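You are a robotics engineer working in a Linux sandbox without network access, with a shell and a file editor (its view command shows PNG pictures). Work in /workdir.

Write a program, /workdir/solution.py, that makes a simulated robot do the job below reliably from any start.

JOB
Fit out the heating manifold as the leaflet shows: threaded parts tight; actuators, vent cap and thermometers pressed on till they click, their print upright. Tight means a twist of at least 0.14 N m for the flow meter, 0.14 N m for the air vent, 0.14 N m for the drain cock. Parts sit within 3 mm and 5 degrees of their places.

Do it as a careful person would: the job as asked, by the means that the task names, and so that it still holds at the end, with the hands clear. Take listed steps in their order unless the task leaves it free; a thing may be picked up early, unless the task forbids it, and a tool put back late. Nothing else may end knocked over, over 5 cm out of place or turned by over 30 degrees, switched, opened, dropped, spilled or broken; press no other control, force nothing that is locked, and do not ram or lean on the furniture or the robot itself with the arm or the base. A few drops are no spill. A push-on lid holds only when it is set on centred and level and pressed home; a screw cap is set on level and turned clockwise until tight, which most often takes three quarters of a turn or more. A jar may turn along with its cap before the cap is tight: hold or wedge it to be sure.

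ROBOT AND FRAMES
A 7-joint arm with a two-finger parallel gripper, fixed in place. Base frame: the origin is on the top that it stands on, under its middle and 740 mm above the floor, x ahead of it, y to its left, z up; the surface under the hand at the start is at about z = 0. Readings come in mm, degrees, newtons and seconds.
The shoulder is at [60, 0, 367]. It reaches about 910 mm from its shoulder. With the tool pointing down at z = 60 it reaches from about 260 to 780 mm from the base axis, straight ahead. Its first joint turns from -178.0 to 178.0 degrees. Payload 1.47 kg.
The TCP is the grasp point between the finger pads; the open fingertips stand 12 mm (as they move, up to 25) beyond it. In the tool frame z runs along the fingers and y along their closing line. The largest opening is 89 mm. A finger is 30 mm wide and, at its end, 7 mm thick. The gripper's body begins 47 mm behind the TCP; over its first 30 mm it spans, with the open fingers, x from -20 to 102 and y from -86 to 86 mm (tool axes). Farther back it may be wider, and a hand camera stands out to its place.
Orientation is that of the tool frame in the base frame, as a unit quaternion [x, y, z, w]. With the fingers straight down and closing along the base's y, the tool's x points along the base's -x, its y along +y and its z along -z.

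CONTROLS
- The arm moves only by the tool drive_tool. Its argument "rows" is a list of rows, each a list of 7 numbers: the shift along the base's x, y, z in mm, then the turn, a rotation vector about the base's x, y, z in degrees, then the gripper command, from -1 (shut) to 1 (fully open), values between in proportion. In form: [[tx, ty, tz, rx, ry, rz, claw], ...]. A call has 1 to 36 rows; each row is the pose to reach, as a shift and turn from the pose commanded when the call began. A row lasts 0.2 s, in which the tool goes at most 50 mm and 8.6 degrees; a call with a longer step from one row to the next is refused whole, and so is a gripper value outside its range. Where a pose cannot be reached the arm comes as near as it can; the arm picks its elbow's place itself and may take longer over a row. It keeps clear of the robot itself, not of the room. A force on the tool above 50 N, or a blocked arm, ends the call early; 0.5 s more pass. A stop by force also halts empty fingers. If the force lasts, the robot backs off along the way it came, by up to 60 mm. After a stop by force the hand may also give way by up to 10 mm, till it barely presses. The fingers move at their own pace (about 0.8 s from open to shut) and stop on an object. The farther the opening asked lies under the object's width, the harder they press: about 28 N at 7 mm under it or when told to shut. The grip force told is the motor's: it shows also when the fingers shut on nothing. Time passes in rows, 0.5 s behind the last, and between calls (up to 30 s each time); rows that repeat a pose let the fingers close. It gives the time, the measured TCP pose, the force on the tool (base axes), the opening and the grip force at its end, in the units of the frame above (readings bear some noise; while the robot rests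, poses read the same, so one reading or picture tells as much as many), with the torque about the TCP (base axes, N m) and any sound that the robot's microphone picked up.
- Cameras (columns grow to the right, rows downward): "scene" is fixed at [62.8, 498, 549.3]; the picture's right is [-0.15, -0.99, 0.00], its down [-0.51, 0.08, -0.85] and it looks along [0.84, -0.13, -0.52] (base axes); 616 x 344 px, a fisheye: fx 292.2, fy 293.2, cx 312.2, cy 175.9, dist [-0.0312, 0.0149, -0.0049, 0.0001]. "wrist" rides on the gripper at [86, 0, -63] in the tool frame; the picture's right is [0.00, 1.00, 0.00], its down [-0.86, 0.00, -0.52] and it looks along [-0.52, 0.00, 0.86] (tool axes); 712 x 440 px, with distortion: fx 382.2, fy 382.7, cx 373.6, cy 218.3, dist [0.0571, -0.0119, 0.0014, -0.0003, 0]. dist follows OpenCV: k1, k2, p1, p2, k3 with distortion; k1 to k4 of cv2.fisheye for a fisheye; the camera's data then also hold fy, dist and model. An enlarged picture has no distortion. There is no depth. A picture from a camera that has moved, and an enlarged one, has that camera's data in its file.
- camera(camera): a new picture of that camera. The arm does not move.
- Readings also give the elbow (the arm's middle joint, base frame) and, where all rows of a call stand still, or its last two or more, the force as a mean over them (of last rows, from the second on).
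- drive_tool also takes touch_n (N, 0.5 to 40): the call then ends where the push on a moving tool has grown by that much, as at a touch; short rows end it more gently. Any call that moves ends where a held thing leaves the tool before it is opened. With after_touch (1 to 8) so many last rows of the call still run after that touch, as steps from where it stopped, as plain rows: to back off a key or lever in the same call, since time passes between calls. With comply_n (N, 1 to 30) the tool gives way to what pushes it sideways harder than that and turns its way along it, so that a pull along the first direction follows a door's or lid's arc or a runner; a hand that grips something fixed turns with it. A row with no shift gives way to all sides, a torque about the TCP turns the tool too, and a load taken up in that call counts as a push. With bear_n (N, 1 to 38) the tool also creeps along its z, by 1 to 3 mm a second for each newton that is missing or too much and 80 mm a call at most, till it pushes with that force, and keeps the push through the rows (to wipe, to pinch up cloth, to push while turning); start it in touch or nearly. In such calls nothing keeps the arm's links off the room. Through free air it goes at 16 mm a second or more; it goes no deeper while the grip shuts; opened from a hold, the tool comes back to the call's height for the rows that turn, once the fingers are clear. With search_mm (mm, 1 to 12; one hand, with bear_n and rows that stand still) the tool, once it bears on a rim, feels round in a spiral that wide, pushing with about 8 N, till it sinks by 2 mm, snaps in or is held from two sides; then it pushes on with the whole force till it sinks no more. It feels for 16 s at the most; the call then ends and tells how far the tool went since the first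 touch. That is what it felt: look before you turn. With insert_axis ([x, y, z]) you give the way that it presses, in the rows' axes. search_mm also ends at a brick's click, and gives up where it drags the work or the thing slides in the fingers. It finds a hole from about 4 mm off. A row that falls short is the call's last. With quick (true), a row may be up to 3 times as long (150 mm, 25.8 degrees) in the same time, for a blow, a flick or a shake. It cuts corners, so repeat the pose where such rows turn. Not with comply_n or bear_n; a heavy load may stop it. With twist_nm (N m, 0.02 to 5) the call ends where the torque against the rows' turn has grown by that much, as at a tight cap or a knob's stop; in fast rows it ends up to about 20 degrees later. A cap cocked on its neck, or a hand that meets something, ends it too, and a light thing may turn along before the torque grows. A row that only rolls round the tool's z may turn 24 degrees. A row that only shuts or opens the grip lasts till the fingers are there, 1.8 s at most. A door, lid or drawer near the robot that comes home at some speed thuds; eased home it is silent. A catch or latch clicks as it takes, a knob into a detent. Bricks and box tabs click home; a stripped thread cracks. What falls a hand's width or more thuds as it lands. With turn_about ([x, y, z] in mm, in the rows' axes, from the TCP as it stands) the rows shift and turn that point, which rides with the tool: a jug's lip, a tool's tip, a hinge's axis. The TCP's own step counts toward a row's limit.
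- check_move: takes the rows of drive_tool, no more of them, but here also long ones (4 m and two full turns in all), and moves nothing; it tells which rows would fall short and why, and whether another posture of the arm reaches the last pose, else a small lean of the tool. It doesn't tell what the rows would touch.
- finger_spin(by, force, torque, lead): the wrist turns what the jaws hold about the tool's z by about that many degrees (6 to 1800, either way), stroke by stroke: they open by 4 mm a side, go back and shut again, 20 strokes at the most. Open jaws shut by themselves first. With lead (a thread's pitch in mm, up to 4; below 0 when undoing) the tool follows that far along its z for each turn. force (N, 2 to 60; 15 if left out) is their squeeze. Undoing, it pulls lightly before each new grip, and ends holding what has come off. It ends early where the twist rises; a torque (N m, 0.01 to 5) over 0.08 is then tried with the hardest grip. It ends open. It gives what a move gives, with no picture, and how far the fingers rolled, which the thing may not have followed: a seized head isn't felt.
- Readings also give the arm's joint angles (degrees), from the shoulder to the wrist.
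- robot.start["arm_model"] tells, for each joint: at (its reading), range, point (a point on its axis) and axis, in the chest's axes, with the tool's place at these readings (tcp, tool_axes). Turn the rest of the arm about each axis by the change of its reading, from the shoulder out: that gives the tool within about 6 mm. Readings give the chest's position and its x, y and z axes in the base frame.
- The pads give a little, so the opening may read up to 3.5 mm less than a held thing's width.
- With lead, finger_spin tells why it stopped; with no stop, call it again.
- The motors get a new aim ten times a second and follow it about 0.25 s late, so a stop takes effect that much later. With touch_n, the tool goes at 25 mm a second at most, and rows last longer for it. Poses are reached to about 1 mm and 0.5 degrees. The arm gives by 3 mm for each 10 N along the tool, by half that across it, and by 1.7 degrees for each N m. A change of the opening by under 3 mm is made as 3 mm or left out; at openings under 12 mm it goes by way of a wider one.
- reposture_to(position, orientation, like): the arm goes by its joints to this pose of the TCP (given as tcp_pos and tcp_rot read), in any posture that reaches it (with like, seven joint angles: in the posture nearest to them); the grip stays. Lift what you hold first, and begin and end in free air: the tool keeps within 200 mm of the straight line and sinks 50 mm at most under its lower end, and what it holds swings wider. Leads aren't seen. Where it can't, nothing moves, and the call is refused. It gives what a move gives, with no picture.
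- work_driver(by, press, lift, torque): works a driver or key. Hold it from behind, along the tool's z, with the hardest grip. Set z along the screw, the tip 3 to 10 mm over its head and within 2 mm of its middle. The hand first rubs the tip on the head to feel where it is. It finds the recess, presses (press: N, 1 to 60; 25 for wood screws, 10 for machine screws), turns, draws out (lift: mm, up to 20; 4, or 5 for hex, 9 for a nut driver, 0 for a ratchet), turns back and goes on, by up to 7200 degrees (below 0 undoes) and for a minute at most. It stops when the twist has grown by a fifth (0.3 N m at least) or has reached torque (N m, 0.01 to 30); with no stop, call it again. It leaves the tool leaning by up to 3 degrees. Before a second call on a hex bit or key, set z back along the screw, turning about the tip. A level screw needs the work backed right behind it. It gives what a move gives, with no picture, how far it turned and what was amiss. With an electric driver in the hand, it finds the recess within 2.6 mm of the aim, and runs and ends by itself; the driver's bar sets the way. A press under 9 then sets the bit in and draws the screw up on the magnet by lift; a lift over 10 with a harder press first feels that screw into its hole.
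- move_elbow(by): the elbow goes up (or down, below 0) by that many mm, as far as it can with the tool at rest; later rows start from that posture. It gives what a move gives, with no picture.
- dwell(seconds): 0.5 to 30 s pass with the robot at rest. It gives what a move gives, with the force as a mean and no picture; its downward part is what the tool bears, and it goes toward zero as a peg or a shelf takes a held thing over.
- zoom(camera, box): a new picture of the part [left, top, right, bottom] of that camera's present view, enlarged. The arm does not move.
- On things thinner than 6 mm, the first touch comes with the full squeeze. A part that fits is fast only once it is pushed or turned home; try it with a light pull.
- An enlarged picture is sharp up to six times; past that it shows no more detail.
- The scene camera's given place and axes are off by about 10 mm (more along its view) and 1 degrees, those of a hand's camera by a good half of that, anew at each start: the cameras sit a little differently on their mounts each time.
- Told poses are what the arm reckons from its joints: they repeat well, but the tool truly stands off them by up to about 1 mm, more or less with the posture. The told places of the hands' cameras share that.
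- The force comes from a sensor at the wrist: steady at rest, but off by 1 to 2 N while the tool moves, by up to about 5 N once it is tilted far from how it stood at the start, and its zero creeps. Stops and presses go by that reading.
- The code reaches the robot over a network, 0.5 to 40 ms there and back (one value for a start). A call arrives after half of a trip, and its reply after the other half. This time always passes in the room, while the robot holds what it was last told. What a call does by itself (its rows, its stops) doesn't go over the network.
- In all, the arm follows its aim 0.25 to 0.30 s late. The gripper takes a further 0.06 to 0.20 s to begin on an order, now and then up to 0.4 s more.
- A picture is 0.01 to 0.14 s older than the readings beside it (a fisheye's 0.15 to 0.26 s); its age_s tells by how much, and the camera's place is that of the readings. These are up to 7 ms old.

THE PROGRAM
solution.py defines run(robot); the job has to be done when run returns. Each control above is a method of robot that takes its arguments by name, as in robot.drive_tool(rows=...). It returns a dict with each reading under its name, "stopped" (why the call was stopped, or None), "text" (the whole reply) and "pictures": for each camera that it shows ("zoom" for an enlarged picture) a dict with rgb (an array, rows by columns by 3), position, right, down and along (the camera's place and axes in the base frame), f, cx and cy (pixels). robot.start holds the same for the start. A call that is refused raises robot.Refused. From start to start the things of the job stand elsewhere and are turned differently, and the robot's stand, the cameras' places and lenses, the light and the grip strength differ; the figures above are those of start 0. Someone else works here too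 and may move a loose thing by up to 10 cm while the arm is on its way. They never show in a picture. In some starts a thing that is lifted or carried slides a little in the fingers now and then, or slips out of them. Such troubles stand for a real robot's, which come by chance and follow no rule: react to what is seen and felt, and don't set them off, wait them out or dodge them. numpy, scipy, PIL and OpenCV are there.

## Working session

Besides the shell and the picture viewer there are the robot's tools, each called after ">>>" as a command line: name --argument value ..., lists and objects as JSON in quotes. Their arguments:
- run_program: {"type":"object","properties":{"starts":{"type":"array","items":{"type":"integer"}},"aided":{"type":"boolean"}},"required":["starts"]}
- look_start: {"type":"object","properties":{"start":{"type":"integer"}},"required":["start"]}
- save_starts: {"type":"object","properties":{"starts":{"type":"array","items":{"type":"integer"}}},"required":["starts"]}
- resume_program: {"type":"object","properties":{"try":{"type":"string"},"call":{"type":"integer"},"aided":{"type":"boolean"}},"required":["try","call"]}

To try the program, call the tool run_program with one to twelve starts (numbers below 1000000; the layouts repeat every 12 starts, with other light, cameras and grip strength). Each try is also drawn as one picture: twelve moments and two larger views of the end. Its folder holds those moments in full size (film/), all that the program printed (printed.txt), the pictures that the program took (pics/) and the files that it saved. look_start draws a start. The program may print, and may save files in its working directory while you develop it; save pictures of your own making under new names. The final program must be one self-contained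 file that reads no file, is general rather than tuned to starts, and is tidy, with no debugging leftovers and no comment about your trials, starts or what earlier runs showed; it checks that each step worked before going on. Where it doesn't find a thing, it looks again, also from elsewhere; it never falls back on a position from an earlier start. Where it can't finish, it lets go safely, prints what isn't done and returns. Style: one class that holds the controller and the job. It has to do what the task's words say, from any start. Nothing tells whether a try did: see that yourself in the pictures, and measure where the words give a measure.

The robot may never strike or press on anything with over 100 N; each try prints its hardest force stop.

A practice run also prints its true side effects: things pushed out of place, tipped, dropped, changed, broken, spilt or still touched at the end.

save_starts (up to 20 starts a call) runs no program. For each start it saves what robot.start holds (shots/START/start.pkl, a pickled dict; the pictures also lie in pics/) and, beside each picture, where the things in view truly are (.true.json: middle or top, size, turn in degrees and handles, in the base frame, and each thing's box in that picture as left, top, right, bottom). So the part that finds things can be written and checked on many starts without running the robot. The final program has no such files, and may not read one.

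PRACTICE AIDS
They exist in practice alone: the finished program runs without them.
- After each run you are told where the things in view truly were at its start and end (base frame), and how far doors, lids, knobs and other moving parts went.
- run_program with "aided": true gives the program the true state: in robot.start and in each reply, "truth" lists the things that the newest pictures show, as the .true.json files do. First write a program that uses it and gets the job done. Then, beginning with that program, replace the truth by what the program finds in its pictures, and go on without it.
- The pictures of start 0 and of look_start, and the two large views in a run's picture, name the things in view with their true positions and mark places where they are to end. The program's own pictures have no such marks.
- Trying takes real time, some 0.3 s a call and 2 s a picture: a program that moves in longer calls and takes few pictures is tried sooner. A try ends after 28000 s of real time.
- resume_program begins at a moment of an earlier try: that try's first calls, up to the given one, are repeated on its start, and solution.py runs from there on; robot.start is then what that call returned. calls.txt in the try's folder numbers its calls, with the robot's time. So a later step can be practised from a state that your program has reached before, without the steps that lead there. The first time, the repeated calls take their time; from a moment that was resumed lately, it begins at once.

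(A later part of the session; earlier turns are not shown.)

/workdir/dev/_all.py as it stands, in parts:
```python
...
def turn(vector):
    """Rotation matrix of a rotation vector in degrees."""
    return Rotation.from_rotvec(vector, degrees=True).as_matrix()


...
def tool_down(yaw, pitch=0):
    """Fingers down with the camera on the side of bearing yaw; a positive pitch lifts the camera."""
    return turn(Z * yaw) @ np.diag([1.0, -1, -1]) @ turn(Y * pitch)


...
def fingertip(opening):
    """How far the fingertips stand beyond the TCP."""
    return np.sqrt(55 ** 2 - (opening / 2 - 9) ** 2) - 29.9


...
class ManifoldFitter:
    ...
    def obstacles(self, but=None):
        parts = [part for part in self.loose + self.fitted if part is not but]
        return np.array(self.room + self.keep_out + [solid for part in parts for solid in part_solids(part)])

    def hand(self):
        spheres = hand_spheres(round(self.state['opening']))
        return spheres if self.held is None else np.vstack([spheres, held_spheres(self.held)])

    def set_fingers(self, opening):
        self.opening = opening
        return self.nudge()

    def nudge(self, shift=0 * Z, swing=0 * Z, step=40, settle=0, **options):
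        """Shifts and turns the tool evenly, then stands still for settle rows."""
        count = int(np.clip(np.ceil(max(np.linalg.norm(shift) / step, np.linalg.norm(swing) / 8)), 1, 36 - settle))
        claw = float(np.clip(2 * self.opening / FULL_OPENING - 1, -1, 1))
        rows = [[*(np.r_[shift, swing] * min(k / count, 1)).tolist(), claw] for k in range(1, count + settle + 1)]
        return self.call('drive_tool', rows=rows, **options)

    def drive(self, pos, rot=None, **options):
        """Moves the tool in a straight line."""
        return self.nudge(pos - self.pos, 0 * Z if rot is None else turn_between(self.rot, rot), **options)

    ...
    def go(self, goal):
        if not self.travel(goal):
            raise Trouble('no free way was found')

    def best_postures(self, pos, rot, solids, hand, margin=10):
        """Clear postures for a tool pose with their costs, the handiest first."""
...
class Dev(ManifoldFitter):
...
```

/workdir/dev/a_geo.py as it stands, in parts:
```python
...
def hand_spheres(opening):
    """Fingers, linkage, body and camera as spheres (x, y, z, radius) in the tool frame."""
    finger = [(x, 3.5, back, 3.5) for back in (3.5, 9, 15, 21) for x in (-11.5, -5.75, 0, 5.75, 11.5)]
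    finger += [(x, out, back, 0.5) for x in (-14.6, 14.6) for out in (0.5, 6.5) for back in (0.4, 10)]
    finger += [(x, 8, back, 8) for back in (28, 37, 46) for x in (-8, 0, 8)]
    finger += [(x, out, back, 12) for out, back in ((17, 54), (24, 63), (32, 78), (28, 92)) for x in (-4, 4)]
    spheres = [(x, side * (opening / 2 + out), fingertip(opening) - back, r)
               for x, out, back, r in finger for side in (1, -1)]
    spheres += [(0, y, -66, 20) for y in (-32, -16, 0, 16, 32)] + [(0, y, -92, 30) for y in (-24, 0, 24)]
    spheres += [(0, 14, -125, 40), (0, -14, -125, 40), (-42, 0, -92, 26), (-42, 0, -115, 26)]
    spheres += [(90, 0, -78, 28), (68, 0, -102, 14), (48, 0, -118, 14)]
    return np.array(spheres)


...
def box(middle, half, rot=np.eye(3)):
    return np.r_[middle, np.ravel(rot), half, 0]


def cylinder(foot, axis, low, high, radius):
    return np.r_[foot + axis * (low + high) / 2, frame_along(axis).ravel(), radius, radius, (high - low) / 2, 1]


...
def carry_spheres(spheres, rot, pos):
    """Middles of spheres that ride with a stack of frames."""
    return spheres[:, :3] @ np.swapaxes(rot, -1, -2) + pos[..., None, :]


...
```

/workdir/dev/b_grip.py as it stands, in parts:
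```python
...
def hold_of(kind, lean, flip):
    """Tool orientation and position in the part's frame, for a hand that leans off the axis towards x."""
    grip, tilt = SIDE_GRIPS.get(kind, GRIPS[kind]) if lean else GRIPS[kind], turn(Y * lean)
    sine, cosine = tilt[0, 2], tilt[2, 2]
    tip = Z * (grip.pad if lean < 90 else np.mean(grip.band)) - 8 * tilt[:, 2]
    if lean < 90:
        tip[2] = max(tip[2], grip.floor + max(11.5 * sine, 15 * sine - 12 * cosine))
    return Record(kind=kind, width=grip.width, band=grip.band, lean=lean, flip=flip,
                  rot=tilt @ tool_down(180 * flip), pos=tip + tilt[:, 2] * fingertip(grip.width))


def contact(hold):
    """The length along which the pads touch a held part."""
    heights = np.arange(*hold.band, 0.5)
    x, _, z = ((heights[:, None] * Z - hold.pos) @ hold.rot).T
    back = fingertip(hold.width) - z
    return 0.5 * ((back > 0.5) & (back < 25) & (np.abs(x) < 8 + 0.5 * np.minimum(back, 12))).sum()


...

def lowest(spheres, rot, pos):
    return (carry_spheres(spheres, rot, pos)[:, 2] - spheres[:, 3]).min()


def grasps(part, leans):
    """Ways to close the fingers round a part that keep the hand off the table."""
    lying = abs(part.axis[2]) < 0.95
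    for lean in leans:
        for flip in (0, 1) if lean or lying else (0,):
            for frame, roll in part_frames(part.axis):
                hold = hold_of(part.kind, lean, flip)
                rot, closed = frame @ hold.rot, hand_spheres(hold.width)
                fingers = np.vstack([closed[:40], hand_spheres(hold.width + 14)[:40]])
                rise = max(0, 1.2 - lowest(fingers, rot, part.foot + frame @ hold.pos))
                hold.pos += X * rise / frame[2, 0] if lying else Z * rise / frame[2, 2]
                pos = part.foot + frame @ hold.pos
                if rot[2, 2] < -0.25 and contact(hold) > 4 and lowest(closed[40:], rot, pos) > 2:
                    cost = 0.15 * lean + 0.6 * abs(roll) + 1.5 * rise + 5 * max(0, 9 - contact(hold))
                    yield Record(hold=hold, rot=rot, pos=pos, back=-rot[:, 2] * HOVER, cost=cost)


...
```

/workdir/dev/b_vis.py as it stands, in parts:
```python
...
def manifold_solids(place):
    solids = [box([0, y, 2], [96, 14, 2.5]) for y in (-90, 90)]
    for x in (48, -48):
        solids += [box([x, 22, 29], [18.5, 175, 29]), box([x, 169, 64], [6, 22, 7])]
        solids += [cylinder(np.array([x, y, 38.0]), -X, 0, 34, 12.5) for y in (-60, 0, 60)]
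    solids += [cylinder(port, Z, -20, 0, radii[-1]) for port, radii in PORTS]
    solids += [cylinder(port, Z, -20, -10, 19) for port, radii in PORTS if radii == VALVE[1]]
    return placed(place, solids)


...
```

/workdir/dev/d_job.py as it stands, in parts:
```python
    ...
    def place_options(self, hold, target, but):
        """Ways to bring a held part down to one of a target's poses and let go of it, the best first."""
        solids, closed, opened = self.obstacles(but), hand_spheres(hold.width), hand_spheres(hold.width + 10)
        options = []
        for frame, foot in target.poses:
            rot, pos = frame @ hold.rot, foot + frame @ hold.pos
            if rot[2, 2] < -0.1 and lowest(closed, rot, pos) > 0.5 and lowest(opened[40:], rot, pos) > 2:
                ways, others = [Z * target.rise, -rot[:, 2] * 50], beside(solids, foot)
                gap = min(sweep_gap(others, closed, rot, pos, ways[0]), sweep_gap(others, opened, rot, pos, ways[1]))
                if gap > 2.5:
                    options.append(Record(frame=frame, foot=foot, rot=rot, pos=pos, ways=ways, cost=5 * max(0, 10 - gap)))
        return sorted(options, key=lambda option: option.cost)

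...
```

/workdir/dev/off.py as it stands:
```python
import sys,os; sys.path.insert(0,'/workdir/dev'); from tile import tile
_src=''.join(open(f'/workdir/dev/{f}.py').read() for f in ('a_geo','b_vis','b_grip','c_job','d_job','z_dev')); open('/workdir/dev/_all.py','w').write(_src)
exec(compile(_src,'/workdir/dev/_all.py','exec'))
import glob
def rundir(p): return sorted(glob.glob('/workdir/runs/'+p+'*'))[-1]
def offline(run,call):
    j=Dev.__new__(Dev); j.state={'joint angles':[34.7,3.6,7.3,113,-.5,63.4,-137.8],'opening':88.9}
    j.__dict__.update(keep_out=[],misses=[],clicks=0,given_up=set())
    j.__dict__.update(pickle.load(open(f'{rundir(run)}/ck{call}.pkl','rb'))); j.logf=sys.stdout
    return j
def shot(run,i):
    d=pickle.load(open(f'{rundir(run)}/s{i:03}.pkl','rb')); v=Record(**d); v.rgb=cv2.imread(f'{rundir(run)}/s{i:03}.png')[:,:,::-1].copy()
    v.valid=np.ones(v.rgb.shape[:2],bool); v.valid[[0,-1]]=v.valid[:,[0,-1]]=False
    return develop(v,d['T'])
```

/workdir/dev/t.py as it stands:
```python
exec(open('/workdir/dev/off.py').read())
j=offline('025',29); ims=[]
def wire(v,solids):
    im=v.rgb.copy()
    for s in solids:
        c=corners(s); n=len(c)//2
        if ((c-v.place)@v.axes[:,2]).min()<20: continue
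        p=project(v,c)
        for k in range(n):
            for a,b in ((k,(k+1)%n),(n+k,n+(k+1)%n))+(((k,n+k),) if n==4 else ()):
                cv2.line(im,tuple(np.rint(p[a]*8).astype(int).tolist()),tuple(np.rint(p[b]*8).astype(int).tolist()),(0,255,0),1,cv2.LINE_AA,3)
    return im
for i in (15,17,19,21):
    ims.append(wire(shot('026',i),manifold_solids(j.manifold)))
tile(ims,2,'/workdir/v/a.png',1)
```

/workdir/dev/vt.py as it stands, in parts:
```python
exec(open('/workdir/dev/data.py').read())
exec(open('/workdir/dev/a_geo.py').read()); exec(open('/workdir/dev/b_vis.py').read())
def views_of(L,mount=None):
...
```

View /workdir/v/a.png

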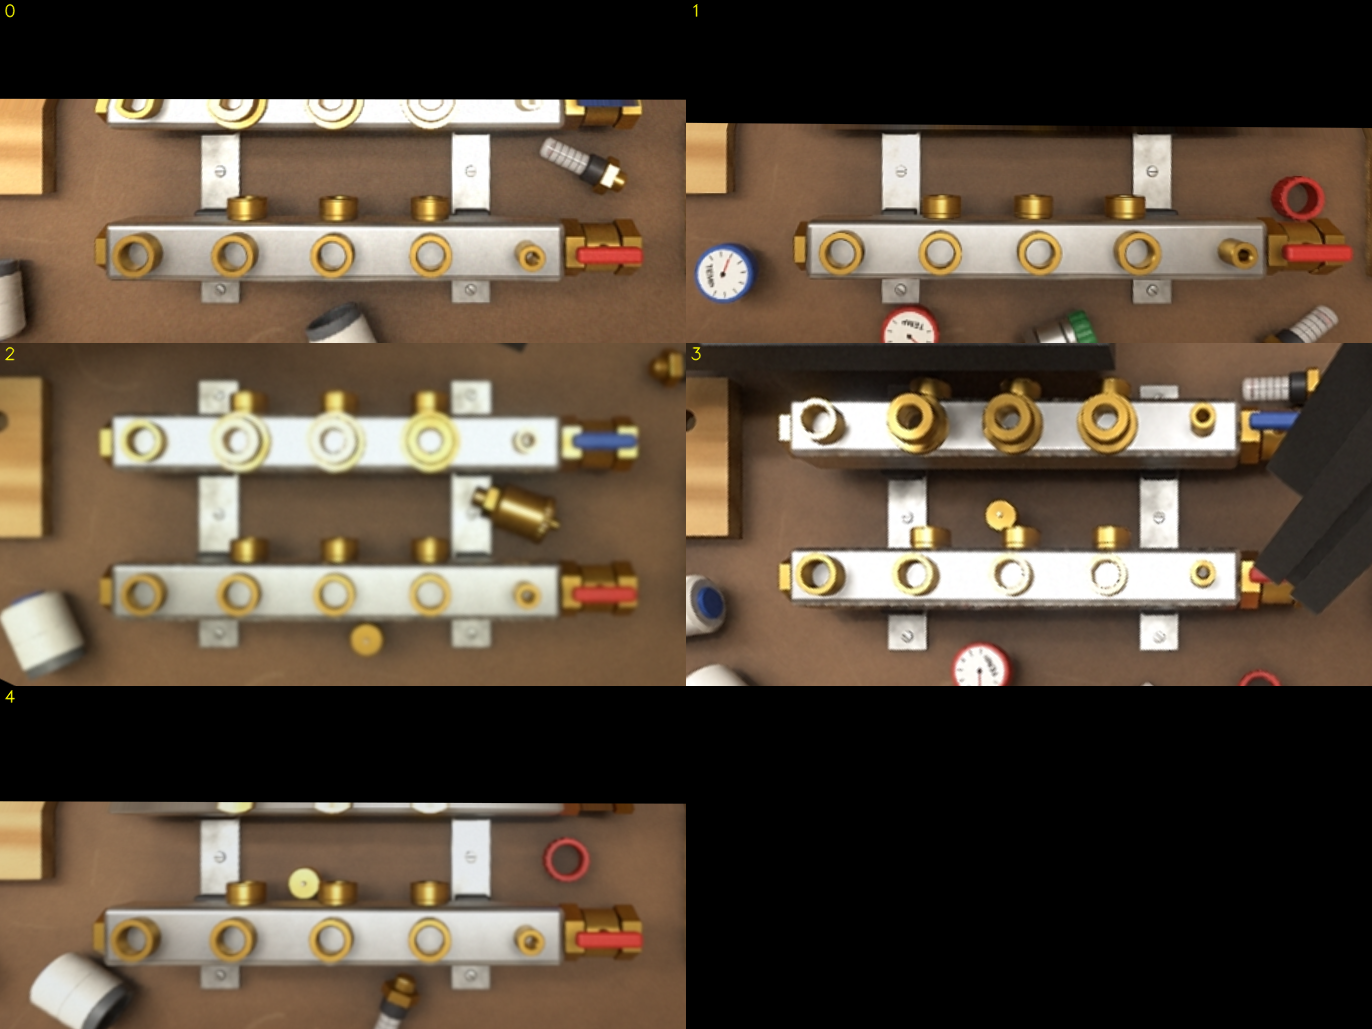

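```bash
cd /workdir && sed -i 's/(15,17,19,21)/(14,15,17,19)/' dev/t.py && python3 dev/t.py
```

```text
(no output)
```

View /workdir/v/a.png

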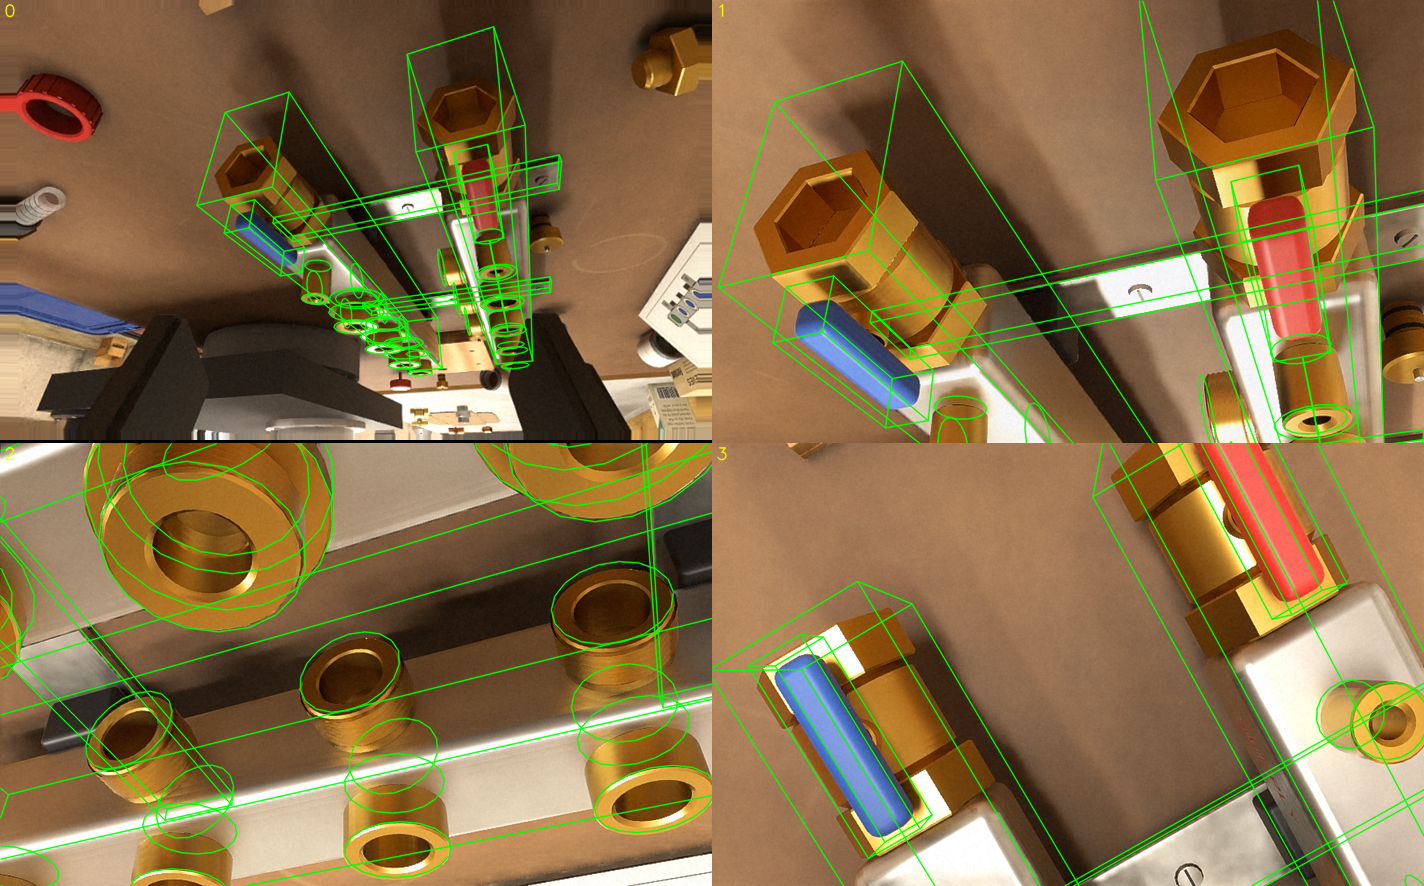

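```bash
cd /workdir && cat > dev/e7.py <<'E'


def run(robot):
    j = Dev(robot, resume=('025_start11', 29))
    R = turn(Z * j.manifold[2]); O = j.manifold * [1, 1, 0]
    W = lambda x, y, z: O + R @ np.array([x, y, z], float)
    rel = lambda: (j.pos - O) @ R
    def to(p, yaw, opening):
        j.set_fingers(opening)
        q = j.best_postures(p, tool_down(yaw), j.obstacles(), j.hand())[0][1]
        j.go(q)
    for opening, y, depths in ((24, -95, (3, 6, 8, 10, 12, 14, 20, 28, 32, 35, 38, 41, 44, 47, 50)), (50, -95, (4, 32, 38, 44, 50)), (24, 120, (30, 36, 42, 48, 54))):
        f = fingertip(opening)
        yaw = j.manifold[2] + (90 if y < 0 else -90)
        x0 = 67 + opening / 2 + 38
        to(W(x0, y, 90 + f), yaw, opening)
        out = []
        for d in depths:
            j.drive(W(x0, y, 56 - d + f), tool_down(yaw), step=5, touch_n=4)
            a = rel()
            j.nudge(R @ X * -36, step=2, touch_n=2.5)
            b = rel()
            j.drive(W(x0, y, 56 - d + f))
            out.append(f'{56 - a[2] + f:.1f}: {b[0] - 67 - j.state["opening"] / 2:.1f}')
        print(opening, j.state['opening'], y, '; '.join(out))
        j.drive(W(x0, y, 90 + f))
E
./m e7
```

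```text
(no output)
```

>>> resume_program --try "025_start11" --call 29

```text
start 11: the program ran to its end; ended at 205 s after 87 calls; force stops 0; side effects: none; picture: runs/027_start11/film.png
truly, at the start (base frame, mm): lock ring middle [177.0, 496.0, 7.0], turned 39.0 degrees; valve insert middle [349.0, 241.0, 15.0], turned 70.0 degrees; lock ring middle [231.0, 699.0, 7.0], turned -74.0 degrees; valve insert middle [280.0, 31.0, 15.0], turned 87.0 degrees; lock ring middle [132.0, 430.0, 7.0], turned 149.0 degrees; valve insert middle [178.0, -273.0, 15.0], turned -117.0 degrees; flow meter middle [31.0, 377.0, 11.0], turned 8.0 degrees; valve actuator middle [499.0, -115.0, 20.0], turned 79.0 degrees; flow meter middle [416.0, 366.0, 11.0], turned 3.0 degrees; valve actuator middle [278.0, -263.0, 20.0], turned 116.0 degrees; flow meter middle [96.0, 678.0, 11.0], turned -42.0 degrees; valve actuator middle [348.0, -137.0, 20.0], turned -63.0 degrees; red thermometer middle [109.0, -228.0, 15.0], turned -154.0 degrees; blue thermometer middle [357.0, 20.0, 15.0], turned -147.0 degrees; air vent middle [420.0, 473.0, 17.0], turned 1.0 degrees; vent cap middle [59.0, 514.0, 7.0], turned -28.0 degrees
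truly, at the end (base frame, mm): lock ring middle [177.0, 496.0, 7.0], turned 39.0 degrees; valve insert middle [349.0, 241.0, 15.0], turned 70.0 degrees; lock ring middle [231.0, 699.0, 7.0], turned -74.0 degrees; valve insert middle [280.0, 31.0, 15.0], turned 87.0 degrees; lock ring middle [132.0, 430.0, 7.0], turned 149.0 degrees; valve insert middle [178.0, -273.0, 15.0], turned -117.0 degrees; flow meter middle [31.0, 377.0, 11.0], turned 8.0 degrees; flow meter middle [416.0, 366.0, 11.0], turned 3.0 degrees; valve actuator middle [278.0, -263.0, 20.0], turned 116.0 degrees; flow meter middle [96.0, 678.0, 11.0], turned -42.0 degrees; valve actuator middle [348.0, -137.0, 20.0], turned -63.0 degrees; red thermometer middle [109.0, -228.0, 15.0], turned -154.0 degrees; air vent middle [420.0, 473.0, 17.0], turned 1.0 degrees; vent cap middle [59.0, 514.0, 7.0], turned -28.0 degrees; drain cock middle [496.0, 549.0, 14.0], turned -80.0 degrees; leaflet middle [555.0, 200.0, 133.0], turned -90.0 degrees
24 24.4 -95 3.1: 6.9; 5.3: 7.1; 8.7: 13.7; 8.9: 13.6; 10.9: 13.7; 13.8: 13.8; 20.0: 13.9; 27.5: 13.8; 32.0: 14.1; 34.8: 13.7; 38.2: 14.1; 41.0: 14.2; 43.5: 16.9; 47.0: 20.4; 49.7: 23.7
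50 50.4 -95 4.7: 7.2; 31.8: 14.0; 37.8: 13.9; 44.8: 17.6; 49.2: 23.3
24 24.0 120 29.6: 14.2; 35.7: 15.6; 42.0: 25.3; 47.7: 37.5; 51.6: 40.0
```

```bash
cd /workdir
python3 - <<'E'
p='dev/a_geo.py'; s=open(p).read()
i=s.index("    finger = [(x, 3.5"); j=s.index("    spheres = [(x, side")
s=s[:i]+'''    finger = [(x, 3.5, 3.5, 3.5) for x in (-11.5, -5.75, 0, 5.75, 11.5)]
    finger += [(x, out, 0.4, 0.5) for x in (-14.6, 14.6) for out in (0.4, 6.6)]
    finger += [(x, out, back, 0.5) for x in (-14.6, 14.6) for out in (0.4, 13.6) for back in (7.4, 18, 29, 40)]
    finger += [(x, 13.6, 7.4, 0.5) for x in (-7, 0, 7)]
    finger += [(x, 7, back, 7) for back in (14, 21, 28, 35, 42) for x in (-8, 0, 8)]
    finger += [(x, out, back, 14) for out, back in ((8, 54), (22, 66), (38, 77), (34, 93)) for x in (-3, 3)]
'''+s[j:]
open(p,'w').write(s)
p='dev/b_vis.py'; s=open(p).read()
i=s.index("    solids = [box([0, y, 2]"); j=s.index("    solids += [cylinder(port, Z, -20, 0")
s=s[:i]+'''    solids = [box([0, y, 2], [96, 14, 2]) for y in (-90, 90)]
    for x in (48, -48):
        solids += [box([x, -3, 38], [19, 150, 18]), box([x, 169, 62], [6, 22, 7])]
        solids += [box([x, y, 10], [19, 14, 10]) for y in (-90, 90)]
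        solids += [cylinder(np.array([x, 0, 38.0]), Y, 146, 197, 19.5)]
        solids += [cylinder(np.array([x, y, 38.0]), -X, 0, 34, 12.8) for y in (-60, 0, 60)]
'''+s[j:]
open(p,'w').write(s)

p='dev/b_grip.py'; s=open(p).read()
s=s.replace("tip[2] = max(tip[2], grip.floor + max(11.5 * sine, 15 * sine - 12 * cosine))","tip[2] = max(tip[2], grip.floor + 15 * sine)")
s=s.replace("(np.abs(x) < 8 + 0.5 * np.minimum(back, 12))","(np.abs(x) < 14.5)")
s=s.replace('''def lowest(spheres, rot, pos):
    return (carry_spheres(spheres, rot, pos)[:, 2] - spheres[:, 3]).min()
''','''def lowest(spheres, rot, pos):
    return (carry_spheres(spheres, rot, pos)[:, 2] - spheres[:, 3]).min()


def off_table(opening, rot, pos):
    """Whether the hand's links and body stay clear of the table."""
    spheres = hand_spheres(opening)
    return lowest(spheres[spheres[:, 3] > 10], rot, pos) > 2
''')
s=s.replace('''                rot, closed = frame @ hold.rot, hand_spheres(hold.width)
                fingers = np.vstack([closed[:40], hand_spheres(hold.width + 14)[:40]])
                rise = max(0, 1.2 - lowest(fingers, rot, part.foot + frame @ hold.pos))
''','''                rot, fingers = frame @ hold.rot, np.vstack([hand_spheres(hold.width), hand_spheres(hold.width + 14)])
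                rise = max(0, 1.5 - lowest(fingers[fingers[:, 3] < 10], rot, part.foot + frame @ hold.pos))
''')
s=s.replace("lowest(closed[40:], rot, pos) > 2:","off_table(hold.width + 14, rot, pos):")
open(p,'w').write(s)
p='dev/d_job.py'; s=open(p).read()
s=s.replace("lowest(opened[40:], rot, pos) > 2","off_table(hold.width + 10, rot, pos)")
open(p,'w').write(s)
E
export OMP_NUM_THREADS=1; (python3 dev/plan.py 0 1 2 3 4 5 > /tmp/p1.txt 2>&1 & python3 dev/plan.py 6 7 8 9 10 11 > /tmp/p2.txt 2>&1; wait); cat /tmp/p1.txt /tmp/p2.txt | sed 's/ s120//g; s/ 0\/0:0,[0-9]*//g'
```

```text
Traceback (most recent call last):
  File "/workdir/dev/plan.py", line 51, in <module>
    for s in sys.argv[1:]: simulate(int(s))
                           ~~~~~~~~^^^^^^^^
  File "/workdir/dev/plan.py", line 36, in simulate
    j.make_room()
    ~~~~~~~~~~~^^
  File "/workdir/dev/_all.py", line 1759, in make_room
    self.check('make_room')
    ~~~~~~~~~~^^^^^^^^^^^^^
  File "/workdir/dev/_all.py", line 1742, in check
    pickle.dump({k: v for k, v in self.__dict__.items() if k not in ('robot', 'logf')}, open(f'ck{self.calls}.pkl', 'wb'))
    ~~~~~~~~~~~^^^^^^^^^^^^^^^^^^^^^^^^^^^^^^^^^^^^^^^^^^^^^^^^^^^^^^^^^^^^^^^^^^^^^^^^^^^^^^^^^^^^^^^^^^^^^^^^^^^^^^^^^^^
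AttributeError: Can't get local object 'simulate.<locals>.go'
Traceback (most recent call last):
  File "/workdir/dev/plan.py", line 51, in <module>
    for s in sys.argv[1:]: simulate(int(s))
                           ~~~~~~~~^^^^^^^^
  File "/workdir/dev/plan.py", line 36, in simulate
    j.make_room()
    ~~~~~~~~~~~^^
  File "/workdir/dev/_all.py", line 1759, in make_room
    self.check('make_room')
    ~~~~~~~~~~^^^^^^^^^^^^^
  File "/workdir/dev/_all.py", line 1742, in check
    pickle.dump({k: v for k, v in self.__dict__.items() if k not in ('robot', 'logf')}, open(f'ck{self.calls}.pkl', 'wb'))
    ~~~~~~~~~~~^^^^^^^^^^^^^^^^^^^^^^^^^^^^^^^^^^^^^^^^^^^^^^^^^^^^^^^^^^^^^^^^^^^^^^^^^^^^^^^^^^^^^^^^^^^^^^^^^^^^^^^^^^^
AttributeError: Can't get local object 'simulate.<locals>.go'
```

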